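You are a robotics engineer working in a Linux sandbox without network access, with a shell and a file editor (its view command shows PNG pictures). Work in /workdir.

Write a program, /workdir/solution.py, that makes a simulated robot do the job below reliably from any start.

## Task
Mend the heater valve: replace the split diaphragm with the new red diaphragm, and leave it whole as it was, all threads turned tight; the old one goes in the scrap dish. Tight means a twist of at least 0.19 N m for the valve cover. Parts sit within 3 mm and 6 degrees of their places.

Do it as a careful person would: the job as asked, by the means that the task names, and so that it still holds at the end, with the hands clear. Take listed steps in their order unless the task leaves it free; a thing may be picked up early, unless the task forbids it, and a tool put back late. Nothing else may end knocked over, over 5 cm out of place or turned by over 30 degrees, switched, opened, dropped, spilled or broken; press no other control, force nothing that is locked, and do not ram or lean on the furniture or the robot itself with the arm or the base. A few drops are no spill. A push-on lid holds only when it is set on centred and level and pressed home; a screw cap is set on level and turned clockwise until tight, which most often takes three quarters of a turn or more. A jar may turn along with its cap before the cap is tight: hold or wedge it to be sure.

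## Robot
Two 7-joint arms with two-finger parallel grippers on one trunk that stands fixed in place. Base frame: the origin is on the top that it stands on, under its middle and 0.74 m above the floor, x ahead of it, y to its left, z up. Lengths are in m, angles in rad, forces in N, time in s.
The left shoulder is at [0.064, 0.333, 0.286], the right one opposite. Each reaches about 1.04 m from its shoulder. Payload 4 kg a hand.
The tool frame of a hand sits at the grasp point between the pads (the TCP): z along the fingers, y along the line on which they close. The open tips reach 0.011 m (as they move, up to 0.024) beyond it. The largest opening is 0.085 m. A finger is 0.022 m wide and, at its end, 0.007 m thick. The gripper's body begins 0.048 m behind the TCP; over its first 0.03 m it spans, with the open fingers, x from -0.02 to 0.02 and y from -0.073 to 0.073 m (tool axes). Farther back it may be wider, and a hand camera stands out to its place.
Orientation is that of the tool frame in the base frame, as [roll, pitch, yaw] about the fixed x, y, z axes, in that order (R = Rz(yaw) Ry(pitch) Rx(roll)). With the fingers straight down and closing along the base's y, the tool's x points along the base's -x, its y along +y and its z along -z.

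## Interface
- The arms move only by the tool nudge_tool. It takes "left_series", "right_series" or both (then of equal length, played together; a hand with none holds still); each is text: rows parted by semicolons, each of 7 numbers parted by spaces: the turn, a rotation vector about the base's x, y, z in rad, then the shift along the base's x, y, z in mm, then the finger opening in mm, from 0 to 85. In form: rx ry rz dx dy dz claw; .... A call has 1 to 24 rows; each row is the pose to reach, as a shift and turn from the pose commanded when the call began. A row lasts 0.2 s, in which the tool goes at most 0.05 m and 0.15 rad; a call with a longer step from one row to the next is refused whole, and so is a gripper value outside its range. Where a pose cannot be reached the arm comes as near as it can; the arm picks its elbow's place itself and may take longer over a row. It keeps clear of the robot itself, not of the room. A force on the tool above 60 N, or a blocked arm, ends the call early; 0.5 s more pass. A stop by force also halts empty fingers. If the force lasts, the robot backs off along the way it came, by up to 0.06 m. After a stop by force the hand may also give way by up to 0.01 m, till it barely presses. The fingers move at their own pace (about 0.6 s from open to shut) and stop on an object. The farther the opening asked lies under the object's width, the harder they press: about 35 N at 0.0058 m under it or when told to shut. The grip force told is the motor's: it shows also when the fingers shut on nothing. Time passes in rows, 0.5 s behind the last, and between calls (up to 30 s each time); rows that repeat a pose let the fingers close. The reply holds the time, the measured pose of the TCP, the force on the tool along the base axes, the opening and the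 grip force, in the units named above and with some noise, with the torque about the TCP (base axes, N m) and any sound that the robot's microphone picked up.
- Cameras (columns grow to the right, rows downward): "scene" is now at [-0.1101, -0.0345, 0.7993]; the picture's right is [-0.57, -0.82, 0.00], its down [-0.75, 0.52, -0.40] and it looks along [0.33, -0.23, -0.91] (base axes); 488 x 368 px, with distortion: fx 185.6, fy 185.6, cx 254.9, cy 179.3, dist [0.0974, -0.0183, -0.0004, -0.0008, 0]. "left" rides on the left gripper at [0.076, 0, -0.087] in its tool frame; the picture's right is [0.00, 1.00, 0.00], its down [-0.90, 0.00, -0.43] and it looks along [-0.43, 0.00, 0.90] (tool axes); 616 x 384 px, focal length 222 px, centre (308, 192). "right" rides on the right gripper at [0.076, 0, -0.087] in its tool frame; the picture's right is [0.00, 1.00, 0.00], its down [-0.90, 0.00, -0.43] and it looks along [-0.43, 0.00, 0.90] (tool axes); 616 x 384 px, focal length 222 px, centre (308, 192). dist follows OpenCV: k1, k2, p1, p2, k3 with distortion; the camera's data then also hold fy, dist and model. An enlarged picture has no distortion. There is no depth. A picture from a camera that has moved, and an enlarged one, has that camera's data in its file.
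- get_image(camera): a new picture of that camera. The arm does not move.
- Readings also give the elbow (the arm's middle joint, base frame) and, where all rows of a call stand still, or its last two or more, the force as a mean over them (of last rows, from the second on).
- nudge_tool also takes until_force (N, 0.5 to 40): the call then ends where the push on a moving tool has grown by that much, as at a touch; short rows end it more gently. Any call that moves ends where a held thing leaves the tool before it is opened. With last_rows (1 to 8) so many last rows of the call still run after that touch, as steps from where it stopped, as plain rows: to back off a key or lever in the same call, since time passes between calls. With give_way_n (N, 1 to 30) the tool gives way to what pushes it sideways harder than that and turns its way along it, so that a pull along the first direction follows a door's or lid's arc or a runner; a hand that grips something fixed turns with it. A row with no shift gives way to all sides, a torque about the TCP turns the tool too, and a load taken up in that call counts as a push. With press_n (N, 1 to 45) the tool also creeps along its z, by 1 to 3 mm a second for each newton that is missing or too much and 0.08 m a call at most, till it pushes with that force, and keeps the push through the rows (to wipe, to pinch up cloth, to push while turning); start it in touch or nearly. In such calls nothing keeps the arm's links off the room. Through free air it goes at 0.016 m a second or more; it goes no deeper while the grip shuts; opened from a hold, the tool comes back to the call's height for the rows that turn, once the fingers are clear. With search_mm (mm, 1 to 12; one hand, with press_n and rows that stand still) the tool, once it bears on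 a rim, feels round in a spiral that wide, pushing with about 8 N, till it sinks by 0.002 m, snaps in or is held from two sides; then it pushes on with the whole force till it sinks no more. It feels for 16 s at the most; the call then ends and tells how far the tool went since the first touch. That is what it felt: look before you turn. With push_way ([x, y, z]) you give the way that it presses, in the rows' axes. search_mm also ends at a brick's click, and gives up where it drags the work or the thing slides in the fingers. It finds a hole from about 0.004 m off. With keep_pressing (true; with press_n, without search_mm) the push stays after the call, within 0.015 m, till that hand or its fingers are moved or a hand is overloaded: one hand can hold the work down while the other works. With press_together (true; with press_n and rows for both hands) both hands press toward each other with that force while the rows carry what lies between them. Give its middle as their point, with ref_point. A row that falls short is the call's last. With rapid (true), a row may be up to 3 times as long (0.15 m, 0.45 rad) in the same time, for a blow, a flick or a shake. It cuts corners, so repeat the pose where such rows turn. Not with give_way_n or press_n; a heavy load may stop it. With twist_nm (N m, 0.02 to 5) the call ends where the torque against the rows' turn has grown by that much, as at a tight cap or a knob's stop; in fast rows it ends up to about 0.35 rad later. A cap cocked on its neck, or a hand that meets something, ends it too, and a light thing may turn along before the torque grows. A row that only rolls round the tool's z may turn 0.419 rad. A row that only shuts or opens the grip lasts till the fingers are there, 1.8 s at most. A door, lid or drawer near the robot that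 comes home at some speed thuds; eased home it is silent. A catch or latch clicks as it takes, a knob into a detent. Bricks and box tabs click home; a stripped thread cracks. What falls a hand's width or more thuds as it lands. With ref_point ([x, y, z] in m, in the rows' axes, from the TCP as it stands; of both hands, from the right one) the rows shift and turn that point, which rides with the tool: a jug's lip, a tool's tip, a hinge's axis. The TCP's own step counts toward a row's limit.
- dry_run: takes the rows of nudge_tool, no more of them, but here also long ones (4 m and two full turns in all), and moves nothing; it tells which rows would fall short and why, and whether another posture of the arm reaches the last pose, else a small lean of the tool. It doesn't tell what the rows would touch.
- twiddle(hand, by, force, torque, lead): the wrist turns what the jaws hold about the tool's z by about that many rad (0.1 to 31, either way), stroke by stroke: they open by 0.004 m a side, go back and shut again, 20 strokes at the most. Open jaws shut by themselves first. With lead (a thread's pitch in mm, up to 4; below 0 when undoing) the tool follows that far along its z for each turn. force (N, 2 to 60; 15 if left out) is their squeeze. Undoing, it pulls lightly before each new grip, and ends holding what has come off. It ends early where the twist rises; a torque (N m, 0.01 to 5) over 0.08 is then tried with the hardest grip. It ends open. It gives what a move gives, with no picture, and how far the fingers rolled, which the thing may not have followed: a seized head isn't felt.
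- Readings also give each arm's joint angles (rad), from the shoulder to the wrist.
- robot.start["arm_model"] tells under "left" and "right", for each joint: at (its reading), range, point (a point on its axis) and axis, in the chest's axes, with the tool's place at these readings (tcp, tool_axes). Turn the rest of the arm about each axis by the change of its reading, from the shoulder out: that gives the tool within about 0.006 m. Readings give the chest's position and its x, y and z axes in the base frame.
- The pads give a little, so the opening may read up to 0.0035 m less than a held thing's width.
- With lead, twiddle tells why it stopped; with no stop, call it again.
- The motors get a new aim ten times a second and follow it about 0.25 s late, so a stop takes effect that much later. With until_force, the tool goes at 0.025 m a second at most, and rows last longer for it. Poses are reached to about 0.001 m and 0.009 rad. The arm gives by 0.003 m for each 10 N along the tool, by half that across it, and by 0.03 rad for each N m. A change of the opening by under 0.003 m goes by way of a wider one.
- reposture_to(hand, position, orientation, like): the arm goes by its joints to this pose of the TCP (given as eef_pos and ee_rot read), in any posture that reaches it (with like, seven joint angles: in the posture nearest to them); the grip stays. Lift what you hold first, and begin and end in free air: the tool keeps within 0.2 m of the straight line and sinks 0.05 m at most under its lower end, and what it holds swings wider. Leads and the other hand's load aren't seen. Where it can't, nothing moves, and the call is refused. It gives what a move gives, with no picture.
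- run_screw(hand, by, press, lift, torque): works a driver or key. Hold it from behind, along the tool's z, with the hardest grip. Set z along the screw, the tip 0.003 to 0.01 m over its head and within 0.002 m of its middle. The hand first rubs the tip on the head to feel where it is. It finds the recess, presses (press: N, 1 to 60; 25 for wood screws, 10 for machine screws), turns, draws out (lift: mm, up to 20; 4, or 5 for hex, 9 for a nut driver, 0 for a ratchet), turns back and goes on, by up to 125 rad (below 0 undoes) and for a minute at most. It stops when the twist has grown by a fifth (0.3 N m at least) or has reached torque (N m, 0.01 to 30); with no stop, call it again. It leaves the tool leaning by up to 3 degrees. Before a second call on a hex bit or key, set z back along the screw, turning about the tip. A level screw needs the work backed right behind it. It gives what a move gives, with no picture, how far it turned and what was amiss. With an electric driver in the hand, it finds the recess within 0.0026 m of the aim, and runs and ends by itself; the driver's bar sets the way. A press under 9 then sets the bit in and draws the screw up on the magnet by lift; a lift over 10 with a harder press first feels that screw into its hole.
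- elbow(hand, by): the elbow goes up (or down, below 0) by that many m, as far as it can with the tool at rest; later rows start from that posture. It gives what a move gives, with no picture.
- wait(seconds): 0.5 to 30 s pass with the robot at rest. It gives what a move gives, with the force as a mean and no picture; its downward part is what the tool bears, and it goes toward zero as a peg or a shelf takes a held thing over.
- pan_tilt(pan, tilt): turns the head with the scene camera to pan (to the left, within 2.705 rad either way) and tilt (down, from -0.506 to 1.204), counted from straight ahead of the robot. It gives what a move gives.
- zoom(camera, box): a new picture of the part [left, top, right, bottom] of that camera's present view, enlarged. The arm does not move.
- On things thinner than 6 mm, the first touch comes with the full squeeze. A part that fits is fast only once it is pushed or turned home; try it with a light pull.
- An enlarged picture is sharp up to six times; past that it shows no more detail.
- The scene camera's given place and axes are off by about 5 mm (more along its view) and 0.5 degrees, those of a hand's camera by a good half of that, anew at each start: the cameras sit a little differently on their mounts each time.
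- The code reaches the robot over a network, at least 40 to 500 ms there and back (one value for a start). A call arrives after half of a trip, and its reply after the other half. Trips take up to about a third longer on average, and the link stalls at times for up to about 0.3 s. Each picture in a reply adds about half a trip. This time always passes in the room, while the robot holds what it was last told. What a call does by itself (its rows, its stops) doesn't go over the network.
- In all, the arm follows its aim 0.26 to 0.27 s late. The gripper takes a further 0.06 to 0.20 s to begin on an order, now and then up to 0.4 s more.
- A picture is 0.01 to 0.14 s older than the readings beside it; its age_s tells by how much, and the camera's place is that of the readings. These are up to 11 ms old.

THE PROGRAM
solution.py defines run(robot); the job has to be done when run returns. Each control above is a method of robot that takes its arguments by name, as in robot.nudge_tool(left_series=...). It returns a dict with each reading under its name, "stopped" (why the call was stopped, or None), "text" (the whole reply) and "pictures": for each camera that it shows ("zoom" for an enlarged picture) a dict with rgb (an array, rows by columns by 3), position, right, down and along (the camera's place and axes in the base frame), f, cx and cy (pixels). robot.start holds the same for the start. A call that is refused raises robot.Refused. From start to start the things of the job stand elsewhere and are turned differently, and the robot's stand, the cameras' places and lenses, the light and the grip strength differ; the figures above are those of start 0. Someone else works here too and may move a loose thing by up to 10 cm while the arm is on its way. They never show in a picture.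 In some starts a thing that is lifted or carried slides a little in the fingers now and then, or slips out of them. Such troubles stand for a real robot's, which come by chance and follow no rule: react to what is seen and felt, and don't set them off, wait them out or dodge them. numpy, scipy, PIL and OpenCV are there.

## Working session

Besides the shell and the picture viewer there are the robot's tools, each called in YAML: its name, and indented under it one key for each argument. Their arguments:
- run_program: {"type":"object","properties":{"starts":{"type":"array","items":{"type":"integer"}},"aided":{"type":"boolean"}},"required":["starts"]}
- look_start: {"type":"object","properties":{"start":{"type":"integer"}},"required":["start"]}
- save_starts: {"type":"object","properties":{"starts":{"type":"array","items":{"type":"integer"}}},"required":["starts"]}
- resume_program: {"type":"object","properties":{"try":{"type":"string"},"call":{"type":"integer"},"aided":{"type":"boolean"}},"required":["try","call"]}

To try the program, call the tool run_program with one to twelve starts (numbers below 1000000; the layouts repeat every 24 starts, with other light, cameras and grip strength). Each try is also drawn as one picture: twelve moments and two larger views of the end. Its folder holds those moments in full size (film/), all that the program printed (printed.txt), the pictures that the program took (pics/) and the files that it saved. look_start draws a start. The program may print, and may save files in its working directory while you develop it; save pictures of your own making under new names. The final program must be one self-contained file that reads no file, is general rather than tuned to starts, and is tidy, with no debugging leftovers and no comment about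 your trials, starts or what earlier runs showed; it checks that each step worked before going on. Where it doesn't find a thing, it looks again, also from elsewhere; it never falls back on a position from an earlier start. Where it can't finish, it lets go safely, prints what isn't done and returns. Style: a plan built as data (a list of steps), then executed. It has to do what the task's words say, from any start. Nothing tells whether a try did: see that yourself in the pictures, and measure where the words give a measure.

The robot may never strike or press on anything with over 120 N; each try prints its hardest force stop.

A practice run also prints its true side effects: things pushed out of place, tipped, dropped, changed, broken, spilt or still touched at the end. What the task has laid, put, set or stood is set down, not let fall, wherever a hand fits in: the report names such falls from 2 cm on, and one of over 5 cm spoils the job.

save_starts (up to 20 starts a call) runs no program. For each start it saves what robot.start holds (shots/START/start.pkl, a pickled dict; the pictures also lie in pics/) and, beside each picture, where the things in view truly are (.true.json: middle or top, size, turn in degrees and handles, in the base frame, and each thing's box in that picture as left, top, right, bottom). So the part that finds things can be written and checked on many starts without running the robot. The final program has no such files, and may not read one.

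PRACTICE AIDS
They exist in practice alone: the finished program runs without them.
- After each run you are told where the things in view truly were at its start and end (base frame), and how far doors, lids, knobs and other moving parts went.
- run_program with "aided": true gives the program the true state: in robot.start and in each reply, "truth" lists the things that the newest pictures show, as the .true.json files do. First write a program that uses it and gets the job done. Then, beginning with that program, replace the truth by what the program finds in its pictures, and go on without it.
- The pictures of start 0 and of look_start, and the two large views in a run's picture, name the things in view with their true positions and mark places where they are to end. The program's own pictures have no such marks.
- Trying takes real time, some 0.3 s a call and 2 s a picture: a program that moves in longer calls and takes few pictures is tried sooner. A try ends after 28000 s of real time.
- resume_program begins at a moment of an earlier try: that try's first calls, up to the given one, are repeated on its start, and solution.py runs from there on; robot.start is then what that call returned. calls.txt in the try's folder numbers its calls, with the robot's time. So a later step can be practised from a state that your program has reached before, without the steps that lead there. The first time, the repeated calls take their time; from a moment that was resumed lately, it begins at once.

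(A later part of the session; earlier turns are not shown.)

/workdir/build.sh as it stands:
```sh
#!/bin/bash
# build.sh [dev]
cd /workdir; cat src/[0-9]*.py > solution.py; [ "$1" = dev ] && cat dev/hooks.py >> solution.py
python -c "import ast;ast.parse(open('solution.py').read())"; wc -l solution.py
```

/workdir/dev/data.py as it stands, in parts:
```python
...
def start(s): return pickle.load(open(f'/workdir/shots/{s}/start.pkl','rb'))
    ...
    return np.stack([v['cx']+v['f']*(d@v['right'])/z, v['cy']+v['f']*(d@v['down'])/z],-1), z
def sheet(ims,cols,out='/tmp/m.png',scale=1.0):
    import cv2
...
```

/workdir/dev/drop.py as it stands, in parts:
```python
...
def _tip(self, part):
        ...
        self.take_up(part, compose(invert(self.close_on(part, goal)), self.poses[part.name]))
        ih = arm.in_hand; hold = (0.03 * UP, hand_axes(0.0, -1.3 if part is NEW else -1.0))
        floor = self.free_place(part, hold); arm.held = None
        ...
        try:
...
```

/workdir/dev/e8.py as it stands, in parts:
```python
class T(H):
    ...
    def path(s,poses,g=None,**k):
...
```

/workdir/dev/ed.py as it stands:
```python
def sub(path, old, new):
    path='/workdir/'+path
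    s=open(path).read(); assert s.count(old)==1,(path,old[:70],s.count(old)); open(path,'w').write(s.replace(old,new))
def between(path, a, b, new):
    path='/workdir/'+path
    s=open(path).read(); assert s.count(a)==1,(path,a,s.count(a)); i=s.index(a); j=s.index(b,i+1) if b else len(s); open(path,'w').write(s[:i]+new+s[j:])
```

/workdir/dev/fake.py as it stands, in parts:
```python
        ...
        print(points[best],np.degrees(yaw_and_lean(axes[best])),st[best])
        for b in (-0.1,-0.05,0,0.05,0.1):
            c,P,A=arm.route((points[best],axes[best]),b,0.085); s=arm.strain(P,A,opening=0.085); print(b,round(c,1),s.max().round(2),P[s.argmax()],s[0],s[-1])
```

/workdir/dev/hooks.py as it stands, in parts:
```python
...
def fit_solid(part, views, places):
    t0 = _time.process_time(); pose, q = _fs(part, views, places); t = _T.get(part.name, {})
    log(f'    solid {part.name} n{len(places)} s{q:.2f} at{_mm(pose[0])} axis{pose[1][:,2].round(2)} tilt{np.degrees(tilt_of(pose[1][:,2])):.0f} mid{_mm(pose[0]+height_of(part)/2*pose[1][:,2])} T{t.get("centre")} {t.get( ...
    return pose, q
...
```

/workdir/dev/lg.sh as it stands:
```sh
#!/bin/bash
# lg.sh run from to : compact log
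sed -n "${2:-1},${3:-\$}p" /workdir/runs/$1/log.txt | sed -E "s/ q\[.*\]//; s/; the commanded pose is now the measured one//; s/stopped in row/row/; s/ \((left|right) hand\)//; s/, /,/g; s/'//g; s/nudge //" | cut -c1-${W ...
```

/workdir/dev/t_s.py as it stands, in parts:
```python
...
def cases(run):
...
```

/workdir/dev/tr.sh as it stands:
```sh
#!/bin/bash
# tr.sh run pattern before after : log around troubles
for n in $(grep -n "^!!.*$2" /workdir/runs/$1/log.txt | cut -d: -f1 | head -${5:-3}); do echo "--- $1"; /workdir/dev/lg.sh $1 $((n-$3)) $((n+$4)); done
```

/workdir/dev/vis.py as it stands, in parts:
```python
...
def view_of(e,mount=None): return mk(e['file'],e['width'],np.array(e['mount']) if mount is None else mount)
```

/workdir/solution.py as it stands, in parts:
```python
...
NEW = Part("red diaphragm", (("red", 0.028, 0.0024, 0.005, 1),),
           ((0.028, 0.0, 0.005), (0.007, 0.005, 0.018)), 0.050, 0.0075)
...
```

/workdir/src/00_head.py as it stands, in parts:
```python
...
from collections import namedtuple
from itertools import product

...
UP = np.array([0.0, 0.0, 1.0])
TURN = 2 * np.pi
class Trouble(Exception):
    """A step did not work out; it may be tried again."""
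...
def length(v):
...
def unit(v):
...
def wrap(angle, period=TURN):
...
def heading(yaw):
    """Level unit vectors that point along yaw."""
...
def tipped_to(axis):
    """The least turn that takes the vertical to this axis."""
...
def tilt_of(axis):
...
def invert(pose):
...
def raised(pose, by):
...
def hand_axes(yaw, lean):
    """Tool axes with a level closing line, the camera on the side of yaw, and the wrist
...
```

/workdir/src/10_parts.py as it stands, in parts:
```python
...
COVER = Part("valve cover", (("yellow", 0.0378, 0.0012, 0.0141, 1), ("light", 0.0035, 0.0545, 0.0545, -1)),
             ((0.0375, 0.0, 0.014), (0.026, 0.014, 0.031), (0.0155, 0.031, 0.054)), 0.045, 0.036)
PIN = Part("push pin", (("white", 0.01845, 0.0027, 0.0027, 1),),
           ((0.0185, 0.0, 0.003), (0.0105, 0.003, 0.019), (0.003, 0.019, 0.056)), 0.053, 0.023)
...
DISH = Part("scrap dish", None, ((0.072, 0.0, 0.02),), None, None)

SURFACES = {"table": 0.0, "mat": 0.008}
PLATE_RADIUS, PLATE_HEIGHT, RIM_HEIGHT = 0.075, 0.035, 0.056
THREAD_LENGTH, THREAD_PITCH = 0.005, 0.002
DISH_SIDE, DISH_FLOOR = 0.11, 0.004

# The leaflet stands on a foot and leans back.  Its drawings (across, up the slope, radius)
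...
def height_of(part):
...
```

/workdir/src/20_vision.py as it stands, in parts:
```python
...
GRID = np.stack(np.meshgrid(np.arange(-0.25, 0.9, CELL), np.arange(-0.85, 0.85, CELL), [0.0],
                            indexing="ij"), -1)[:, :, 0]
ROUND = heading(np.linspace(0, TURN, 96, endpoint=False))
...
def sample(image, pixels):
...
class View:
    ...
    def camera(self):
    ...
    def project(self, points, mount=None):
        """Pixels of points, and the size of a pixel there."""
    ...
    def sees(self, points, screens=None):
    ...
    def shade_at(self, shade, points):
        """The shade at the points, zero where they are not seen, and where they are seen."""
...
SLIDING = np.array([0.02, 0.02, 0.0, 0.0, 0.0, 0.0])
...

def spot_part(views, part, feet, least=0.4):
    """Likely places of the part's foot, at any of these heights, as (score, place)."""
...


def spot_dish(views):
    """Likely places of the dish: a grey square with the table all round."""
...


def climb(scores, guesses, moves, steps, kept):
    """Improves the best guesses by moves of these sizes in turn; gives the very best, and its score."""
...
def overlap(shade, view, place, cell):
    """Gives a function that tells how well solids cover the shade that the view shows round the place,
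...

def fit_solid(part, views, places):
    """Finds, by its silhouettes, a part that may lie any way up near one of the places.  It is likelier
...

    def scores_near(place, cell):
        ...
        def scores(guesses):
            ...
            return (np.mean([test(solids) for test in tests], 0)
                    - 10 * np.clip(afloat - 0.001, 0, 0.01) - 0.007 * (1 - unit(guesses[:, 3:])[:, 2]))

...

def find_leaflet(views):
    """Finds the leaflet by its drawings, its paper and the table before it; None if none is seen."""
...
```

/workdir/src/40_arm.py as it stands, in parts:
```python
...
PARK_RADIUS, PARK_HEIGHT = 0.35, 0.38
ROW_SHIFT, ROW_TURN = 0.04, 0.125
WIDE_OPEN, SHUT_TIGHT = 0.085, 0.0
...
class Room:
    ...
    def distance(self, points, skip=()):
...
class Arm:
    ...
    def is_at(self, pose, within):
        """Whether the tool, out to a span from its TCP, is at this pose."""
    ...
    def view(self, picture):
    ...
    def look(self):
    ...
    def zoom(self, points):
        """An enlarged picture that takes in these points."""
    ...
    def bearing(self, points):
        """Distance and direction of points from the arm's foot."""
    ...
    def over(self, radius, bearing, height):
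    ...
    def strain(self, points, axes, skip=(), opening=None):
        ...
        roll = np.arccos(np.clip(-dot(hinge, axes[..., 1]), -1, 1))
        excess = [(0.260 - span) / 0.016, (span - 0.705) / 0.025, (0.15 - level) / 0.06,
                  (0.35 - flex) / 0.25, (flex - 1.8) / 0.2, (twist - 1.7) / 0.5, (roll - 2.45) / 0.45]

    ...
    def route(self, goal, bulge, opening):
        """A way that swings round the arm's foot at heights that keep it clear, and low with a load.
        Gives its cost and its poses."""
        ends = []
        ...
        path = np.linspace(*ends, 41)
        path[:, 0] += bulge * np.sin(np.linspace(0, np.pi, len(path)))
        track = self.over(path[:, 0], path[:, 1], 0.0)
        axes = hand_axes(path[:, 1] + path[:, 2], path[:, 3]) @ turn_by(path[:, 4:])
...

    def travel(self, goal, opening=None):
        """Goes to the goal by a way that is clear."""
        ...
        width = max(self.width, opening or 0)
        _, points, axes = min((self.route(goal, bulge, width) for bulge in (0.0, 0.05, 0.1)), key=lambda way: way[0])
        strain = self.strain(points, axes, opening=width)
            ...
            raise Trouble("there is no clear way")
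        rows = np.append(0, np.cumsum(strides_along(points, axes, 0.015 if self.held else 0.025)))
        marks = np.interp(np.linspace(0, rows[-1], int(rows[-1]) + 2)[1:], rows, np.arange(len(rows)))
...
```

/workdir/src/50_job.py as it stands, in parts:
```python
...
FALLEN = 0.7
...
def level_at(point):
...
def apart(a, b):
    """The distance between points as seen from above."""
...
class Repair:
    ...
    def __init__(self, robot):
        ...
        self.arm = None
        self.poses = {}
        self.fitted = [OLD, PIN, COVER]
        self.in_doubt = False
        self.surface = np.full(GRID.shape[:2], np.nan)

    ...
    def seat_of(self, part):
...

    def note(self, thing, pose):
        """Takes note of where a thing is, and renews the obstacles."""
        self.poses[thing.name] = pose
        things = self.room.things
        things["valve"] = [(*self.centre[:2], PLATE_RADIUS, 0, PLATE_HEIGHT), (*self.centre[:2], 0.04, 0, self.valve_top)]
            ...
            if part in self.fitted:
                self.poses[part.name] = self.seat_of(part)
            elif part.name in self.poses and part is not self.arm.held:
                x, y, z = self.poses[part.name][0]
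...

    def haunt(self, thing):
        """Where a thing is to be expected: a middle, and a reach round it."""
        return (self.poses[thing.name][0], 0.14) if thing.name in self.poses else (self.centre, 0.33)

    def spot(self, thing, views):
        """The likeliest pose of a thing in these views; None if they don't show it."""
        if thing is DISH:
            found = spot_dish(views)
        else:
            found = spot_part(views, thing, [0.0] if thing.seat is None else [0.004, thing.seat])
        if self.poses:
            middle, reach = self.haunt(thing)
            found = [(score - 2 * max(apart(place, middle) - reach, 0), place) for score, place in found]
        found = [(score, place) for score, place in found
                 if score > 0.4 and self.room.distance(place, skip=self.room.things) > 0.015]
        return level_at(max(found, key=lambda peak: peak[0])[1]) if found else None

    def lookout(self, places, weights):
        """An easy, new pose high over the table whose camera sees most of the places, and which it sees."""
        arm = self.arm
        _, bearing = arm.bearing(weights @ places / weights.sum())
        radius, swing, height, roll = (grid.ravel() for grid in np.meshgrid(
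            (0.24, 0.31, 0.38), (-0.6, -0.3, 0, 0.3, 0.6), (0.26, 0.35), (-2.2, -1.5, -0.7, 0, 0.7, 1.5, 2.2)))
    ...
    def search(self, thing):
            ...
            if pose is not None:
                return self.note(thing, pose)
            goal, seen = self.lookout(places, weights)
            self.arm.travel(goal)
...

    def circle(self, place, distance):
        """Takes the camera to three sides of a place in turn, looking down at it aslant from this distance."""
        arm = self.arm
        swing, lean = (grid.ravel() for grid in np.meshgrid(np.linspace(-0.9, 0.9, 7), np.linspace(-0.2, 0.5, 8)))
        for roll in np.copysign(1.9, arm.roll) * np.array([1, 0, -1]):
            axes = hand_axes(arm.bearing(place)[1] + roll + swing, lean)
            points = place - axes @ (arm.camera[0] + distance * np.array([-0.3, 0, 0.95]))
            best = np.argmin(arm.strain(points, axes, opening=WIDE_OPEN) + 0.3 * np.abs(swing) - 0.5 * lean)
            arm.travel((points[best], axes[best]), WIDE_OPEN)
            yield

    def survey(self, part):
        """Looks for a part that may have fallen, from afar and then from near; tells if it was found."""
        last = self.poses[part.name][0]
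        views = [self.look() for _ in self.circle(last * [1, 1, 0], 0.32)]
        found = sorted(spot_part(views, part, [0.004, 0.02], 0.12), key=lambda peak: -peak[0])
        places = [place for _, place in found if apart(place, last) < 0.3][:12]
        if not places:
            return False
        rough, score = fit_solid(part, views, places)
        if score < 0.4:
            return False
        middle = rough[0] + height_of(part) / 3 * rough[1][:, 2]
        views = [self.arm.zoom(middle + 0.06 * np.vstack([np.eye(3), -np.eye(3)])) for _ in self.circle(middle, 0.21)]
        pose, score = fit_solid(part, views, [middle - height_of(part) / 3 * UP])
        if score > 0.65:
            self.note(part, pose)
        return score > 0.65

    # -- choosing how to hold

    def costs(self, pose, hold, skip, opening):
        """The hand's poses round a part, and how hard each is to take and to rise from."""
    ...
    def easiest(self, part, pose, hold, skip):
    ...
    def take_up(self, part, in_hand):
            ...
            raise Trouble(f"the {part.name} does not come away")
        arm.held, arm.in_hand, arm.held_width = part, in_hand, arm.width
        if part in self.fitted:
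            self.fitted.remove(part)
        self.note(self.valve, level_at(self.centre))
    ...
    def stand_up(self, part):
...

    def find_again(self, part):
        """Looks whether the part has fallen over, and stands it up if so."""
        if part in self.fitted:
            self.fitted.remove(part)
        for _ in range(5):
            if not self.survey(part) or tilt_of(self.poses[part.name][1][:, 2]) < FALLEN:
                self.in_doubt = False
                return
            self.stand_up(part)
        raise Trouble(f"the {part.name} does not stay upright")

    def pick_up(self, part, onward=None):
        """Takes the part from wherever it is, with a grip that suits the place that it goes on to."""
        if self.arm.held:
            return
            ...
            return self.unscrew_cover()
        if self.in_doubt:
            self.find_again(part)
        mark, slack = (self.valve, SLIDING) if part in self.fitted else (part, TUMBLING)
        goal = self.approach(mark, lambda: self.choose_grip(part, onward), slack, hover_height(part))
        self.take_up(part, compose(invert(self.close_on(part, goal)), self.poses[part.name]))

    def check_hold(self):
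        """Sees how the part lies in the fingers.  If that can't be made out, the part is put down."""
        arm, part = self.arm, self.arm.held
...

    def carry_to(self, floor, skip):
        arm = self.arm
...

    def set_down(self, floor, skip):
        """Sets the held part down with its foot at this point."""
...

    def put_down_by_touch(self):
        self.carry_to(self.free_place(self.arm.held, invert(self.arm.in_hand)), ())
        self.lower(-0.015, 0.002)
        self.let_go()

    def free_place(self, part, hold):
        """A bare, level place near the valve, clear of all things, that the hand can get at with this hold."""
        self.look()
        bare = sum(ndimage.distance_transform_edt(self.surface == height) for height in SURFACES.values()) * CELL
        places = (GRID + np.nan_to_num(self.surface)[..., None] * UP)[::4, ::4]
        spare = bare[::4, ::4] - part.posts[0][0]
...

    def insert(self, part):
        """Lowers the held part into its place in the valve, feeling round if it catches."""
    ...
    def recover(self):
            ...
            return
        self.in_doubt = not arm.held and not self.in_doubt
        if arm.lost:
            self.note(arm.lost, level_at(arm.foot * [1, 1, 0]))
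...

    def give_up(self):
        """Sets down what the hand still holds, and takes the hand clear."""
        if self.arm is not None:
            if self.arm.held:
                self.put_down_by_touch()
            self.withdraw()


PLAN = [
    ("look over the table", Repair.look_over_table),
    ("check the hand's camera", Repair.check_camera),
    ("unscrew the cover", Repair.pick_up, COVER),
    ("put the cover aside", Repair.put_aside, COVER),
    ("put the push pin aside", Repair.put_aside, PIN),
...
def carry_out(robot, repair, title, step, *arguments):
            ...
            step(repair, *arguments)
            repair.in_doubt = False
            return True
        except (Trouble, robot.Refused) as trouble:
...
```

```bash
cd /workdir; python - <<'E'
import sys; sys.path.insert(0,'dev')
from ed import *
V='src/20_vision.py'; J='src/50_job.py'; A='src/40_arm.py'; P='src/10_parts.py'
sub(A,'''        """A way that swings round the arm's foot at heights that keep it clear, and low with a load.
        Gives its cost and its poses."""''','''        """A way that swings round the arm's foot, bulging outward and sideways, at heights that keep it
        clear, and low with a load.  Gives its cost and its poses."""''')
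sub(A,'''        path[:, 0] += bulge * np.sin(np.linspace(0, np.pi, len(path)))
''','''        path[:, :2] += np.outer(np.sin(np.linspace(0, np.pi, len(path))), bulge / [1, PARK_RADIUS])
''')
between(A,'''        _, points, axes = min((self.route''','''        rows = np.append''','''        ways = []
        for bulges in DETOURS:
            ways += [self.route(goal, bulge, width) for bulge in bulges]
            _, points, axes = min(ways, key=lambda way: way[0])
            strain = self.strain(points, axes, opening=width)
            excess = strain.max() - max(strain[0], strain[-1])
            if excess < 0.5:
                break
        if excess > 1:
            raise Trouble("there is no clear way")
''')
sub(A,'ROW_SHIFT, ROW_TURN =','DETOURS = (np.array([[0.0, 0.0], [0.05, 0.0], [0.1, 0.0]]), 0.1 * ROUND[::12, :2], 0.2 * ROUND[::12, :2])\nROW_SHIFT, ROW_TURN =')

sub(V,'- 0.007 * (1 - unit(guesses[:, 3:])[:, 2]))','+ 0.015 * (unit(guesses[:, 3:])[:, 2] > 0.97))')
between(J,'    def circle(self','    def survey(self','''    def circle(self, place, distance):
        """Takes the camera to three sides of a place in turn, looking down at it aslant from this distance."""
        arm = self.arm
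        roll, lean = (grid.ravel() for grid in np.meshgrid(np.linspace(-2.5, 2.5, 21), np.linspace(-0.2, 0.5, 8)))
        axes = hand_axes(arm.bearing(place)[1] + roll, lean)
        points = place - axes @ (arm.camera[0] + distance * np.array([-0.3, 0, 0.95]))
        cost = 2 * arm.strain(points, axes, opening=WIDE_OPEN) - 0.5 * lean
        chosen = [np.argmin(cost + 0.1 * np.abs(np.abs(roll) - 2))]
        for _ in range(2):
            cost = cost + np.maximum(1 - np.abs(wrap(roll - roll[chosen[-1]])) / 2, 0) ** 2
            chosen.append(np.argmin(cost))
        for index in sorted(chosen, key=lambda k: -roll[k] * np.copysign(1, arm.roll)):
            arm.travel((points[index], axes[index]), WIDE_OPEN)
            yield

''')
between(J,'        found = sorted(spot_part(views, part, [0.004, 0.02]','    # -- choosing how to hold','''        found = sorted(spot_part(views, part, [0.004, 0.02], 0.12), key=lambda peak: -peak[0])
        places = [place for _, place in found if apart(place, last) < 0.3
                  and (part is not COVER or apart(place, self.centre) > PLATE_RADIUS)][:12]
        if not places:
            return False
        pose, score = fit_solid(part, views, places)
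        if score < 0.35:
            return False
        middle = pose[0] + height_of(part) / 3 * pose[1][:, 2]
        views = [self.arm.zoom(middle + 0.06 * np.vstack([np.eye(3), -np.eye(3)])) for _ in self.circle(middle, 0.21)]
        pose, score = fit_solid(part, views, [middle - height_of(part) / 3 * UP])
        found = score > (0.7 if apart(pose[0], self.centre) < PLATE_RADIUS else 0.45)
        if found:
            self.note(part, pose)
        return found

''')
between(J,'    def find_again(self','    def pick_up(self','''    def find_again(self, part):
        """Looks whether the part has fallen over, and stands it up if so."""
        for _ in range(5):
            if not self.survey(part) or tilt_of(self.poses[part.name][1][:, 2]) < FALLEN:
                return
            self.stand_up(part)
        raise Trouble(f"the {part.name} does not stay upright")

''')
sub(J,'''        if self.in_doubt:
            self.find_again(part)
''','''        if self.misses and part in self.fitted:
            self.fitted.remove(part)
        if self.misses % 2:
            self.find_again(part)
''')
sub(J,'''        mark, slack = (self.valve, SLIDING) if''','''        self.misses += 1
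        mark, slack = (self.valve, SLIDING) if''')
sub(J,'''self.poses[part.name]))

    def check_hold''','''self.poses[part.name]))
        self.misses = 0

    def check_hold''')
sub(J,'''        if self.misses and part in self.fitted:
            self.fitted.remove(part)
        if self.misses % 2:
            self.find_again(part)
        self.misses += 1
''','''        self.tries += 1
        if self.tries > 1 and part in self.fitted:
            self.fitted.remove(part)
        if self.tries % 2 == 0:
            self.find_again(part)
''')
sub(J,'self.misses = 0','self.tries = 0')
sub(J,'''        self.in_doubt = False
        self.surface''','''        self.tries = 0
        self.surface''')
sub(J,'''        self.in_doubt = not arm.held and not self.in_doubt
''','')
sub(J,'''            repair.in_doubt = False
''','')
sub(J,'''        """Takes the part from wherever it is, with a grip that suits the place that it goes on to."""''',
'''        """Takes the part from wherever it is, with a grip that suits the place that it goes on to.
        Every other try begins with a look at whether the part has fallen over."""''')
between(J,'    def put_down_by_touch(self','    def free_place(self','''    def put_down_by_touch(self):
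        part = self.arm.held
        place = self.free_place(part, invert(self.arm.in_hand))
        self.carry_to(place, ())
        self.lower(-0.045, 0.002)
        self.let_go()
        self.note(part, level_at(place))

''')
E
grep -n "in_doubt\|tries" src/50_job.py; sed -i 's/for b in (-0.1,-0.05,0,0.05,0.1):/for b in np.vstack(DETOURS):/; s/print(b,round(c,1),s.max().round(2),P\[s.argmax()\],s\[0\],s\[-1\])/print(round(s.max(),1),end=" ")/' dev/fake.py; time python dev/fake.py; sed -n '/def pick_up/,/def check_hold/p' src/50_job.py
```

```text
69:        self.tries = 0
392:        self.tries += 1
393:        if self.tries > 1 and part in self.fitted:
395:        if self.tries % 2 == 0:
400:        self.tries = 0
[0.277 0.039 0.181] [-143.899   28.648] 0.0
9.7 12.5 10.9 10.9 9.0 4.9 2.1 3.7 9.1 11.3 8.8 9.6 8.2 2.9 0.0 0.0 8.4 9.9 9.1 [ 0.359 -0.022  0.181] [20.501 28.648] 0.0
7.9 11.0 11.3 11.3 11.7 10.8 7.1 3.3 0.1 1.1 7.1 8.6 9.0 11.6 6.5 0.8 0.0 0.0 5.2     def pick_up(self, part, onward=None):
        """Takes the part from wherever it is, with a grip that suits the place that it goes on to.
        Every other try begins with a look at whether the part has fallen over."""
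        if self.arm.held:
            return
        if part is COVER and part in self.fitted:
            return self.unscrew_cover()
        self.tries += 1
        if self.tries > 1 and part in self.fitted:
            self.fitted.remove(part)
        if self.tries % 2 == 0:
            self.find_again(part)
        mark, slack = (self.valve, SLIDING) if part in self.fitted else (part, TUMBLING)
        goal = self.approach(mark, lambda: self.choose_grip(part, onward), slack, hover_height(part))
        self.take_up(part, compose(invert(self.close_on(part, goal)), self.poses[part.name]))
        self.tries = 0

    def check_hold(self):
real	0m3.268s
user	0m2.464s
sys	0m0.341s
```

```bash
cd /workdir; python - <<'E'
import sys; sys.path.insert(0,'dev')
from ed import *
J='src/50_job.py'
sub(J,'''self.poses[part.name]))
        self.tries = 0
''','''self.poses[part.name]))
''')
sub(J,'''        arm.held, arm.in_hand, arm.held_width = part, in_hand, arm.width
''','''        arm.held, arm.in_hand, arm.held_width = part, in_hand, arm.width
        self.tries = 0
''')
sub('dev/drop.py','    self.find_again(part)\n','    self.put_aside(part)\n')
sub('dev/drop.py',"        ih = arm.in_hand; hold = (0.03 * UP, hand_axes(0.0, -1.3 if part is NEW else -1.0))","        ih = arm.in_hand; hold = (0.03 * UP, hand_axes(0.0, -1.4 if part is NEW else -1.0))")
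E
./build.sh dev; cat dev/drop.py >> solution.py
```

```text
1654 solution.py
```

run_program:
  starts: [50,55,58,52]
  aided: true

```text
start 50: the program ran to its end; ended at 649 s after 398 calls; force stops 0; side effects: none; picture: runs/022_start50/film.png
truly, at the start (base frame, m): heater valve middle [0.263, -0.206, 0.028], turned -38.0 degrees; red diaphragm middle [0.077, -0.153, 0.017], turned -125.0 degrees; valve cover middle [0.263, -0.206, 0.072], turned -38.0 degrees; scrap top [0.462, -0.15, 0.004], turned -3.0 degrees; heater valve leaflet middle [0.338, 0.103, 0.133], turned -7.0 degrees; scrap dish middle [0.462, -0.15, 0.01], turned -3.0 degrees
truly, at the end (base frame, m): heater valve middle [0.264, -0.205, 0.028], turned -28.0 degrees; red diaphragm middle [0.077, -0.153, 0.017], turned -125.0 degrees; push pin middle [0.584, -0.275, 0.011], turned 96.0 degrees; valve cover middle [0.486, -0.322, 0.027], turned -9.0 degrees; scrap top [0.462, -0.15, 0.004], turned -3.0 degrees; heater valve leaflet middle [0.338, 0.103, 0.133], turned -7.0 degrees; scrap dish middle [0.462, -0.15, 0.01], turned -3.0 degrees
tip valve cover: DEV tipped valve cover
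tip valve cover: the valve cover could not be measured
tip push pin: DEV tipped push pin
tip push pin: the push pin could not be measured
tip push pin: the push pin could not be measured
tip push pin: the push pin could not be measured
tip push pin: the push pin could not be measured
tip push pin: the push pin could not be measured
tip push pin: the push pin could not be measured
tip push pin: the push pin could not be measured
Not done: tip push pin; tip red diaphragm

start 55: the program ran to its end; ended at 773 s after 429 calls; force stops 0; side effects: none; picture: runs/022_start55/film.png
truly, at the start (base frame, m): heater valve middle [0.338, -0.289, 0.028], turned -31.0 degrees; red diaphragm middle [0.251, -0.198, 0.015], turned 76.0 degrees; push pin middle [0.338, -0.289, 0.081], turned -31.0 degrees; valve cover middle [0.338, -0.289, 0.072], turned -31.0 degrees; scrap top [0.408, -0.471, 0.004], turned -42.0 degrees; heater valve leaflet middle [0.423, -0.078, 0.133], turned -51.0 degrees; scrap dish middle [0.408, -0.471, 0.01], turned -42.0 degrees
truly, at the end (base frame, m): heater valve middle [0.337, -0.289, 0.028], turned -30.0 degrees; red diaphragm middle [0.251, -0.198, 0.015], turned 76.0 degrees; push pin middle [0.165, -0.345, 0.011], turned 143.0 degrees; valve cover middle [0.584, -0.484, 0.027], turned -158.0 degrees; split diaphragm middle [0.336, -0.289, 0.059], turned -29.0 degrees; scrap dish middle [0.408, -0.471, 0.01], turned -42.0 degrees; repair mat middle [0.131, -0.166, 0.004], turned -45.0 degrees; heater valve leaflet middle [0.423, -0.078, 0.133], turned -51.0 degrees
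tip valve cover: DEV tipped valve cover
tip valve cover: the valve cover could not be measured
tip push pin: DEV tipped push pin
tip push pin: the push pin could not be measured
tip push pin: the push pin could not be measured
tip push pin: the push pin could not be measured
tip push pin: the push pin is not between the fingers
tip push pin: the push pin could not be measured
tip push pin: the push pin could not be measured
tip push pin: the push pin could not be measured
Not done: tip push pin; tip red diaphragm

start 58: the program ran to its end; ended at 734 s after 379 calls; force stops 0; side effects: none; picture: runs/022_start58/film.png
truly, at the start (base frame, m): heater valve middle [0.286, 0.266, 0.028], turned -173.0 degrees; red diaphragm middle [0.247, 0.064, 0.009], turned -65.0 degrees; push pin middle [0.286, 0.266, 0.081], turned -173.0 degrees; valve cover middle [0.286, 0.266, 0.072], turned -173.0 degrees; scrap top [0.131, 0.139, 0.004], turned 171.0 degrees; heater valve leaflet middle [0.323, -0.098, 0.133], turned 177.0 degrees; repair mat middle [0.575, 0.171, 0.004], turned 151.0 degrees; scrap dish middle [0.131, 0.139, 0.01], turned 171.0 degrees
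truly, at the end (base frame, m): heater valve middle [0.286, 0.265, 0.028], turned -172.0 degrees; red diaphragm middle [0.247, 0.064, 0.009], turned -65.0 degrees; push pin middle [0.553, 0.159, 0.018], turned -63.0 degrees; valve cover middle [0.454, 0.319, 0.027], turned -127.0 degrees; split diaphragm middle [0.287, 0.265, 0.059], turned -172.0 degrees; scrap top [0.131, 0.139, 0.004], turned 171.0 degrees; scrap dish middle [0.131, 0.139, 0.01], turned 171.0 degrees; heater valve leaflet middle [0.323, -0.098, 0.133], turned 177.0 degrees; repair mat middle [0.575, 0.171, 0.004], turned 151.0 degrees
tip valve cover: DEV tipped valve cover
tip valve cover: the valve cover could not be measured
tip push pin: DEV tipped push pin
tip push pin: the push pin could not be measured
tip push pin: the push pin could not be measured
tip push pin: the push pin could not be measured
tip push pin: the push pin could not be measured
tip push pin: the push pin could not be measured
tip push pin: the push pin could not be measured
tip push pin: the push pin could not be measured
Not done: tip push pin; tip red diaphragm

start 52: the program ran to its end; ended at 385 s after 209 calls; force stops 0; side effects: va cover is still touched; picture: runs/022_start52/film.png
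truly, at the start (base frame, m): heater valve middle [0.183, 0.26, 0.028], turned -172.0 degrees; red diaphragm middle [0.277, 0.514, 0.017], turned -70.0 degrees; valve cover middle [0.183, 0.26, 0.072], turned -172.0 degrees; scrap top [0.066, 0.116, 0.004], turned -135.0 degrees; heater valve leaflet middle [0.323, 0.081, 0.133], turned -133.0 degrees; repair mat middle [0.3, 0.501, 0.004], turned -104.0 degrees; scrap dish middle [0.066, 0.116, 0.01], turned -135.0 degrees
truly, at the end (base frame, m): heater valve middle [0.184, 0.261, 0.028], turned -171.0 degrees; red diaphragm middle [0.277, 0.514, 0.017], turned -70.0 degrees; push pin middle [0.184, 0.262, 0.081], turned -171.0 degrees; valve cover middle [0.134, 0.431, 0.056], turned -164.0 degrees; split diaphragm middle [0.184, 0.262, 0.059], turned -171.0 degrees; scrap top [0.066, 0.116, 0.004], turned -135.0 degrees; repair mat middle [0.299, 0.501, 0.004], turned -104.0 degrees; scrap dish middle [0.066, 0.116, 0.01], turned -135.0 degrees; heater valve leaflet middle [0.322, 0.082, 0.133], turned -133.0 degrees
tip valve cover: DEV tipped valve cover
tip valve cover: the valve cover could not be measured
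tip valve cover: there is no clear way
tip valve cover: there is no clear way
tip valve cover: there is no clear way
tip valve cover: there is no clear way
tip valve cover: there is no clear way
tip valve cover: there is no clear way
let go safely: there is no clear way
let go safely: there is no clear way
let go safely: there is no clear way
let go safely: there is no clear way
let go safely: there is no clear way
let go safely: there is no clear way
let go safely: there is no clear way
let go safely: there is no clear way
Not done: tip valve cover; put the push pin aside; tip push pin; tip red diaphragm
```

```bash
cd /workdir; for s in 50 55 58; do echo "--- $s"; sed -n '/DEV tipped push/,$p' runs/022_start$s/log.txt | grep -E '^!!|solid|spot' | sed -E "s/, /,/g; s/'//g" | cut -c1-150 | head -17; done; W=170 dev/tr.sh 022_start52 "no clear" 12 3 1
```

```text
--- 50
!! Trouble(DEV tipped push pin) [_tip]
    spot push pin -> [578.0,-294.0,4.0] 0.2s
    spot push pin -> [578.0,-294.0,4.0] 0.2s
    spot push pin -> [578.0,-294.0,4.0] 0.2s
    spot push pin -> [578.0,-294.0,4.0] 0.2s
    spot push pin -> [578.0,-294.0,4.0] 0.2s
    spot push pin -> [578.0,-294.0,4.0] 0.2s
    spot push pin -> [578.0,-294.0,4.0] 0.1s
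    spot push pin -> [578.0,-294.0,4.0] 0.2s
!! Trouble(the push pin could not be measured) [_tip,put_aside,pick_up,approach]
    solid push pin n12 s0.20 at[493.2,-125.0,5.3] axis[ 0.   -0.24  0.97] tilt14 mid[493.2,-131.8,32.4] T[0.584,-0.275,0.011] 107 2s
    spot push pin -> [586.0,-294.0,4.0] 0.2s
    spot push pin -> [502.0,-186.0,4.0] 0.2s
    spot push pin -> [478.0,-178.0,53.0] 0.2s
    spot push pin -> [590.0,-302.0,4.0] 0.2s
    spot push pin -> [586.0,-294.0,4.0] 0.2s
    spot push pin -> [586.0,-294.0,4.0] 0.2s
--- 55
!! Trouble(DEV tipped push pin) [_tip]
    spot push pin -> [278.0,-454.0,4.0] 0.2s
    spot push pin -> [278.0,-446.0,4.0] 0.2s
    spot push pin -> [278.0,-446.0,4.0] 0.3s
    spot push pin -> [278.0,-446.0,4.0] 0.1s
    spot push pin -> [282.0,-446.0,4.0] 0.2s
    spot push pin -> [282.0,-446.0,4.0] 0.3s
!! Trouble(the push pin could not be measured) [_tip,put_aside,pick_up,approach]
    solid push pin n12 s0.39 at[477.3,-279.2,18.4] axis[ 0.9  -0.44  0.  ] tilt90 mid[502.4,-291.7,18.4] T[0.265,-0.46,0.011] 107 1s
    solid push pin n1 s0.36 at[470.5,-283.2,18.0] axis[ 0.75  0.6  -0.28] tilt107 mid[491.5,-266.4,10.0] T[0.265,-0.46,0.011] 107 2s
    spot push pin -> [358.0,-334.0,4.0] 0.2s
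    spot push pin -> [362.0,-338.0,4.0] 0.3s
    spot push pin -> [314.0,-306.0,4.0] 0.2s
    spot push pin -> [278.0,-450.0,4.0] 0.2s
    spot push pin -> [282.0,-446.0,4.0] 0.1s
    spot push pin -> [366.0,-342.0,4.0] 0.1s
    spot push pin -> None 0.1s
--- 58
!! Trouble(DEV tipped push pin) [_tip]
    spot push pin -> [546.0,150.0,4.0] 0.2s
    spot push pin -> [534.0,146.0,4.0] 0.2s
    spot push pin -> [534.0,146.0,4.0] 0.2s
    spot push pin -> [534.0,150.0,4.0] 0.2s
    spot push pin -> [398.0,214.0,53.0] 0.2s
    spot push pin -> [334.0,246.0,4.0] 0.2s
    spot push pin -> [334.0,242.0,4.0] 0.2s
    spot push pin -> [334.0,242.0,4.0] 0.2s
!! Trouble(the push pin could not be measured) [_tip,put_aside,pick_up,approach]
    solid push pin n12 s0.35 at[165.1,173.1,18.4] axis[ 0.4  -0.86  0.31] tilt72 mid[176.2,148.9,27.1] T[0.553,0.159,0.018] 106 2s
    solid push pin n1 s0.20 at[157.0,128.1,2.1] axis[0.   0.12 0.99] tilt7 mid[157.0,131.4,29.9] T[0.553,0.159,0.018] 106 2s
    spot push pin -> [330.0,242.0,4.0] 0.1s
    spot push pin -> [330.0,242.0,4.0] 0.2s
    spot push pin -> [334.0,242.0,4.0] 0.2s
    spot push pin -> [330.0,238.0,4.0] 0.2s
    spot push pin -> [330.0,238.0,4.0] 0.2s
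--- 022_start52
    spot valve cover -> [130.0,442.0,4.0] 0.2s
    fit valve cover  q0.64 at[133.2,433.8,-0.0] tilt0.2 err[-0.8,0.8,-0.0] T0 
  176 l x1  t344.4 p[131.4,438.1,107.6] y105 l29.8 F[0.1,0.4,-0.1] M[-0.02,-0.01,0.05]  w0.0533 g0.1 
  177 l x10 {until_force: 8} t347.0 p[130.4,437.9,60.0] y105 l29.9 F[-1.0,0.0,-0.6] M[-0.03,-0.02,0.02]  w0.0533 g0.1 
  178 zoom left
    fit valve cover  q0.56 at[132.9,434.6,-0.0] tilt0.2 err[-1.1,1.6,-0.0] T0 
  179 l x1  t348.1 p[129.4,438.4,60.3] y105 l29.8 F[0.3,-0.3,-0.1] M[0.03,0.0,-0.03]  w0.0533 g0.1 
  180 l x2  t349.5 p[129.6,438.5,60.4] y105 l29.8 F[-1.4,-0.7,-0.2] M[-0.01,-0.03,-0.01]  w0.0317 g36.0 
  181 l x6 {until_force: 9} t351.3 p[130.9,439.1,71.7] y105 l29.7 F[-0.9,-0.6,-2.6] M[0.06,0.02,-0.03]  w0.0306 g35.8 
  182 l x2  t352.3 p[130.0,438.5,87.2] y105 l29.8 F[-0.2,0.1,-1.3] M[0.05,0.0,0.01] foot[131.4,433.5,26.8] w0.0306 g35.4 
  183 get_image left
    free_place valve cover -> [-0.058  0.238  0.   ] 0.7s
!! Trouble(there is no clear way) [_tip,put_aside,set_down,carry_to,travel]
  184 l x1  t354.8 p[129.8,439.2,88.0] y105 l29.8 F[0.5,-0.3,-2.0] M[0.05,-0.01,0.02] foot[131.2,434.2,27.6] w0.0306 g35.4 
== tip valve cover
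  185 get_image left
```

```bash
cd /workdir; python - <<'E'
import sys; sys.path.insert(0,'dev')
from ed import *
V='src/20_vision.py'; J='src/50_job.py'; A='src/40_arm.py'; P='src/10_parts.py'
between(A,'    def travel(self','        rows = np.append','''    def way_to(self, goal, opening):
        """The poses of the best way to the goal; None if none is clear."""
        ways = []
        for bulges in DETOURS:
            ways += [self.route(goal, bulge, opening) for bulge in bulges]
            _, points, axes = min(ways, key=lambda way: way[0])
            strain = self.strain(points, axes, opening=opening)
            excess = strain.max() - max(strain[0], strain[-1])
            if excess < 0.5:
                break
        return (points, axes) if excess < 1 else None

    def travel(self, goal, opening=None):
        """Goes to the goal by a way that is clear."""
        if not self.is_at(self.aim, 0.004):
            self.aim = self.pose
        way = self.way_to(goal, max(self.width, opening or 0))
        if way is None:
            raise Trouble("there is no clear way")
        points, axes = way
''')
sub(A,'''        excess = [(0.260 - span) / 0.016, (span - 0.705) / 0.025, (0.15 - level) / 0.06,
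''','''        excess = [(0.260 - span) / 0.016, (span - 0.705) / 0.025, (0.15 - level) / 0.06, (-0.5 - out[..., 0]) / 0.3,
''')
sub(P,'PLATE_RADIUS, PLATE_HEIGHT','''# The things that have the shade of a part.
LOOKALIKES = {PIN.name: ("valve", DISH.name), COVER.name: ("valve",)}

PLATE_RADIUS, PLATE_HEIGHT''')
sub(P,'''SURFACES = {"table": 0.0, "mat": 0.008}
# The things that have the shade of a part.
LOOKALIKES = {PIN.name: ("valve", DISH.name), COVER.name: ("valve",)}

''','''# The things that have the shade of a part.
LOOKALIKES = {PIN.name: ("valve", DISH.name), COVER.name: ("valve",)}

SURFACES = {"table": 0.0, "mat": 0.008}
''')
sub(V,'def spot_part(views, part, feet, least=0.4):','def spot_part(views, part, feet, least):')
sub(V,'''def spot_dish(views):''','''def spot_dish(views):''')
sub(J,'''        self.poses = {}
''','''        self.poses = {}
        self.last_seen = {}
''')
sub(J,'''    def note(self, thing, pose):
        """Takes note of where a thing is, and renews the obstacles."""
        self.poses[thing.name] = pose
''','''    def note(self, thing, pose, sure=True):
        """Takes note of where a thing is, or seems to be, and renews the obstacles."""
        self.poses[thing.name] = pose
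        if sure:
            self.last_seen[thing.name] = pose[0]
''')
sub(J,'''                self.poses[part.name] = self.seat_of(part)
''','''                self.poses[part.name], self.last_seen[part.name] = self.seat_of(part), self.centre
''')
between(J,'    def haunt(self','    def lookout(self','''    def haunt(self, thing):
        """Where a thing is to be expected: a middle, and a reach round it."""
        return (self.last_seen[thing.name], 0.14) if thing.name in self.last_seen else (self.centre, 0.33)

    def candidates(self, thing, views, least):
        """The places where these views seem to show a thing, the likeliest first."""
        if thing is DISH:
            found = spot_dish(views)
        else:
            found = spot_part(views, thing, [0.0] if thing.seat is None else [0.004, thing.seat], least)
        if self.poses:
            middle, reach = self.haunt(thing)
            found = [(score - 2 * max(apart(place, middle) - reach, 0), place) for score, place in found]
        others = set(self.room.things) - set(LOOKALIKES.get(thing.name, ()))
        return [place for score, place in sorted(found, key=lambda peak: -peak[0]) if score > least
                and (apart(place, self.centre) < 0.03 if place[2] > 0.02 else self.room.distance(place, others) > 0.008)]

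    def spot(self, thing, views):
        """The likeliest pose of a thing in these views; None if they don't show it."""
        return next(map(level_at, self.candidates(thing, views, 0.4)), None)

''')
sub(J,'''                return self.note(thing, pose)
''','''                return self.note(thing, pose, sure=thing is DISH)
''')
between(J,'        last = self.poses[part.name][0]\n','        if score < 0.35','''        views = [self.look() for _ in self.circle(self.haunt(part)[0] * [1, 1, 0], 0.32)]
        fits = [fit_solid(part, views, place) for place in self.candidates(part, views, 0.12)[:5]]
        pose, score = max(fits, key=lambda result: result[1], default=(None, 0))
''')
sub(J,'if score < 0.35','if score < 0.3')
sub(J,'fit_solid(part, views, [middle - height_of(part) / 3 * UP])','fit_solid(part, views, middle - height_of(part) / 3 * UP)')
between(V,'def fit_solid(','def find_leaflet(','''def fit_solid(part, views, place):
    """Finds, by its silhouettes, a part that may lie any way up near the place.  It is likelier to rest
    on a surface that is seen round it, and upright.  Gives its pose and a score up to 1."""
    middle = height_of(part) / 3 * UP
    rings = np.array([np.vstack([radius * ROUND[::6] + z * UP for z in ends]) for radius, *ends in part.posts]) - middle
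    moves = np.vstack([np.zeros(6), np.eye(6), -np.eye(6)]) * [1, 1, 1, 40, 40, 40]
    mat = np.mean([view.shade_at("mat", place * [1, 1, 0] + 0.04 * ROUND)[0] for view in views])
    floors = [height for height, near in zip(SURFACES.values(), (mat < 0.6, mat > 0.15)) if near]

    def improve(starts, cell, steps):
        """Climbs from each start, which is a place for the middle and an axis; gives the best first."""
        tests = [overlap(part.edges[0][0], view, starts[0][:3], cell) for view in views]

        def scores(guesses):
            solids = guesses[:, None, None, :3] + np.einsum("nij,pkj->npki", tipped_to(guesses[:, 3:]), rings)
            afloat = np.abs(solids[..., 2].min((1, 2))[:, None] - floors).min(1)
            return (np.mean([test(solids) for test in tests], 0)
                    - 10 * np.clip(afloat - 0.001, 0, 0.01) + 0.015 * (unit(guesses[:, 3:])[:, 2] > 0.97))

        return sorted((climb(scores, start[None], moves, steps, 1) for start in starts), key=lambda end: -end[1])

    axes = [UP, -UP] + [np.sin(tilt) * heading(yaw) + np.cos(tilt) * UP
                        for tilt in (0.9, 1.8, 2.6) for yaw in np.arange(0, TURN - 0.3, 0.75 / np.sin(tilt))]
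    rough = improve([np.append(place + middle, axis) for axis in axes], 0.002, np.repeat([0.006, 0.003], 5))
    best, score = improve([guess for guess, _ in rough[:10]], 0.001, np.repeat([0.0015, 0.0007], 7))[0]
    axes = tipped_to(best[3:])
    return (best[:3] - axes @ middle, axes), score


''')
between(J,'    def carry_to(self','    def set_down(self','''    def over_floor(self, part, floor, hold, skip):
        """The hand's pose in which it carries the part in, with this hold, over a place; and its cost."""
        goal, cost = self.easiest(part, level_at(floor), hold, skip)
        return raised(goal, (self.arm.carry_height if self.arm.held else 0.04) + (0.012 if skip else -floor[2])), cost

    def carry_to(self, floor, skip):
        self.arm.travel(self.over_floor(self.arm.held, floor, invert(self.arm.in_hand), skip)[0])

''')
between(J,'''        places = (GRID + np.nan_to_num''','    def insert(self','''        places = (GRID + np.nan_to_num(self.surface)[..., None] * UP)[::5, ::5]
        spare, gap = (room - part.posts[0][0] for room in (bare[::5, ::5], self.room.distance(places)))
        costs = length(places - self.centre) + 4 * np.maximum(0.03 - spare, 0) + 3 * np.maximum(0.06 - gap, 0)
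        roomy = (spare > 0.012) & (gap > 0.03)
        choices = []
        for near, place in sorted(zip(costs[roomy], places[roomy]), key=lambda choice: choice[0])[:120]:
            goal, cost = self.over_floor(part, place, hold, ())
            choices.append((near + cost, place, goal))
        while choices:
            _, place, goal = min(choices, key=lambda choice: choice[0])
            if self.arm.way_to(goal, self.arm.width) is not None:
                return place
            choices = [choice for choice in choices if apart(choice[1], place) > 0.08]
        raise Trouble(f"no free place for the {part.name} is seen")

''')
between(J,'    def give_up(self','\n\nPLAN','''    def give_up(self):
        """Sets down what the hand still holds, on a free place or else right here, and takes the hand clear."""
        arm = self.arm
        if arm is None:
            return
        if arm.held:
            with suppress(Trouble):
                self.put_down_by_touch()
        if arm.held:
            self.lower(-0.045, 0.002)
            self.let_go()
        self.withdraw()
''')
sub('src/00_head.py','from itertools','from contextlib import suppress\nfrom itertools')
sub('dev/hooks.py','n{len(places)} ','')
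E
sed -i 's/\[np.array(T\[.centre.\])\*\[1,1,0\]+\[0.012,-0.009,0.002\]\]/np.array(T["centre"])*[1,1,0]+[0.012,-0.009,0.002]/' dev/t_s.py
cat > dev/t_s2.py <<'E'
from t_s import *
for run in sys.argv[1:]:
    last=None
    for part,es in cases(run):
        if last==es[0]['n']: continue
        last=es[0]['n']
        vs=[view_of(e) for e in es]; T=es[-1]['T'][part.name]; t=time.time(); c=np.array(T['centre'])
        if not all(v.sees(c[None])[0] for v in vs): continue
        f=sorted(spot_part(vs,part,[0.004],0.05),key=lambda p:length((p[1]-c)[:2]))
        if not f: print('none'); continue
        pose,s=fit_solid(part,vs,f[0][1])
        print(run,part.name,'zoom' in es[-1]['file'],'peak',round(f[0][0],2),(1e3*(f[0][1]-c)[:2]).round(),'s',round(s,2),(1e3*(pose[0]+height_of(part)/2*pose[1][:,2]-c)).round(),round(np.degrees(tilt_of(pose[1][:,2]))),T['tilt'],round(time.time()-t,1))
E
cd dev; python t_s2.py 020_start55 021_start52 022_start50 022_start55 022_start58
```

```text
020_start55 red diaphragm False peak 0.85 [-5.  0.] s 0.86 [-1. -0. -2.] 179 180 1.9
020_start55 red diaphragm True peak 0.84 [-5.  0.] s 0.96 [-1. -0. -1.] 179 180 1.7
020_start55 valve cover False peak 0.61 [12.  4.] s 0.89 [-0.  0. -2.] 119 121 2.1
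020_start55 valve cover True peak 0.56 [8. 4.] s 0.93 [-1. -0. -1.] 121 121 2.0
021_start52 valve cover False peak 0.64 [-6.  9.] s 0.8 [ 0.  0. -1.] 119 121 2.1
021_start52 valve cover True peak 0.6 [-6.  5.] s 0.84 [ 0.  1. -1.] 120 121 2.0
021_start52 valve cover False peak 0.58 [1. 2.] s 0.83 [-1. -0. -1.] 0 0 2.1
021_start52 valve cover True peak 0.66 [1. 2.] s 0.85 [-1. -0. -1.] 0 0 2.0
021_start52 push pin False peak 0.45 [ -4. -20.] s 0.6 [0. 0. 1.] 107 107 2.1
021_start52 push pin True peak 0.37 [  0. -20.] s 0.55 [ 0.  0. -0.] 107 107 2.0
021_start52 red diaphragm False peak 0.45 [-13.  -4.] s 0.85 [ 0.  0. -1.] 136 135 1.8
021_start52 red diaphragm True peak 0.43 [-5. -4.] s 0.91 [ 0.  0. -0.] 136 135 1.7
021_start52 red diaphragm False peak 0.47 [ 7. -1.] s 0.89 [-0. -0. -0.] 149 152 1.2
021_start52 red diaphragm True peak 0.5 [ 3. -1.] s 0.95 [-1.  1. -0.] 151 152 1.0
022_start50 valve cover False peak 0.62 [-2. 13.] s 0.9 [-1.  0. -1.] 120 121 1.8
022_start50 valve cover True peak 0.61 [-2.  9.] s 0.9 [-1.  1. -1.] 120 121 1.4
022_start50 valve cover False peak 0.66 [ 0. -1.] s 0.91 [ 0.  0. -1.] 0 0 2.1
022_start50 valve cover True peak 0.77 [4. 3.] s 0.94 [-0.  0. -1.] 0 0 2.0
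022_start50 push pin False peak 0.23 [ 6. 13.] s 0.39 [-3.  3.  3.] 102 107 2.0
022_start50 push pin False peak 0.22 [ 6. 13.] s 0.33 [-3.  3.  3.] 100 107 2.0
022_start50 push pin False peak 0.23 [ 2. 13.] s 0.39 [-2.  2.  2.] 103 107 1.9
022_start55 valve cover False peak 0.61 [7. 4.] s 0.91 [-1.  1. -1.] 118 118 1.9
022_start55 valve cover True peak 0.51 [7. 4.] s 0.95 [-1.  0. -0.] 117 118 1.7
022_start55 valve cover False peak 0.69 [-3.  1.] s 0.89 [-2.  0. -1.] 0 0 1.5
022_start55 valve cover True peak 0.77 [1. 1.] s 0.92 [-1.  0. -1.] 0 0 1.3
022_start55 push pin False peak 0.35 [13. 14.] s 0.43 [0. 2. 1.] 108 107 1.5
022_start55 push pin False peak 0.37 [17. 10.] s 0.44 [-0.  2.  1.] 107 107 2.0
022_start55 push pin True peak 0.3 [13. 14.] s 0.46 [-1. -0.  1.] 104 107 1.9
022_start55 push pin False peak 0.24 [-15.   7.] s 0.4 [-1.  3.  2.] 104 107 1.8
022_start55 push pin False peak 0.21 [-11.   7.] s 0.35 [0. 3. 2.] 102 107 1.6
022_start58 valve cover False peak 0.65 [-1. 10.] s 0.89 [ 1.  0. -1.] 117 118 1.9
022_start58 valve cover True peak 0.59 [ 3. 10.] s 0.89 [ 1.  0. -0.] 117 118 1.9
022_start58 valve cover False peak 0.63 [4. 1.] s 0.92 [ 0.  0. -1.] 0 0 1.9
022_start58 valve cover True peak 0.71 [0. 1.] s 0.94 [ 0.  0. -1.] 0 0 1.7
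```

```bash
cd /workdir/dev; python - <<'E'
from t_s import *
ims=[]
for run,idx in (('022_start50',0),('022_start55',0),('022_start55',2),('021_start52',1)):
    cs=[(p,es) for p,es in cases(run) if p is PIN and all(view_of(e).sees(np.array([es[-1]['T'][p.name]['centre']]))[0] for e in es)]
    part,es=cs[idx]; c=np.array(es[-1]['T'][part.name]['centre']); row=[]
    for e in es:
        v=view_of(e); t=np.arange(-0.06,0.06,0.0008); r,d,_=v.camera[1].T; px=v.project(c+t[:,None,None]*d+t[:,None]*r)[0]
        row+=[np.stack([sample(v.rgb[...,k],px) for k in range(3)],-1)]+[np.repeat(255*sample(v.shades[s],px)[...,None],3,2) for s in('white','grey')]
    ims.append(np.hstack(row))
cv2.imwrite('/tmp/m.png',np.vstack(ims)[...,::-1].astype(np.uint8))
E
```

```text
(no output)
```

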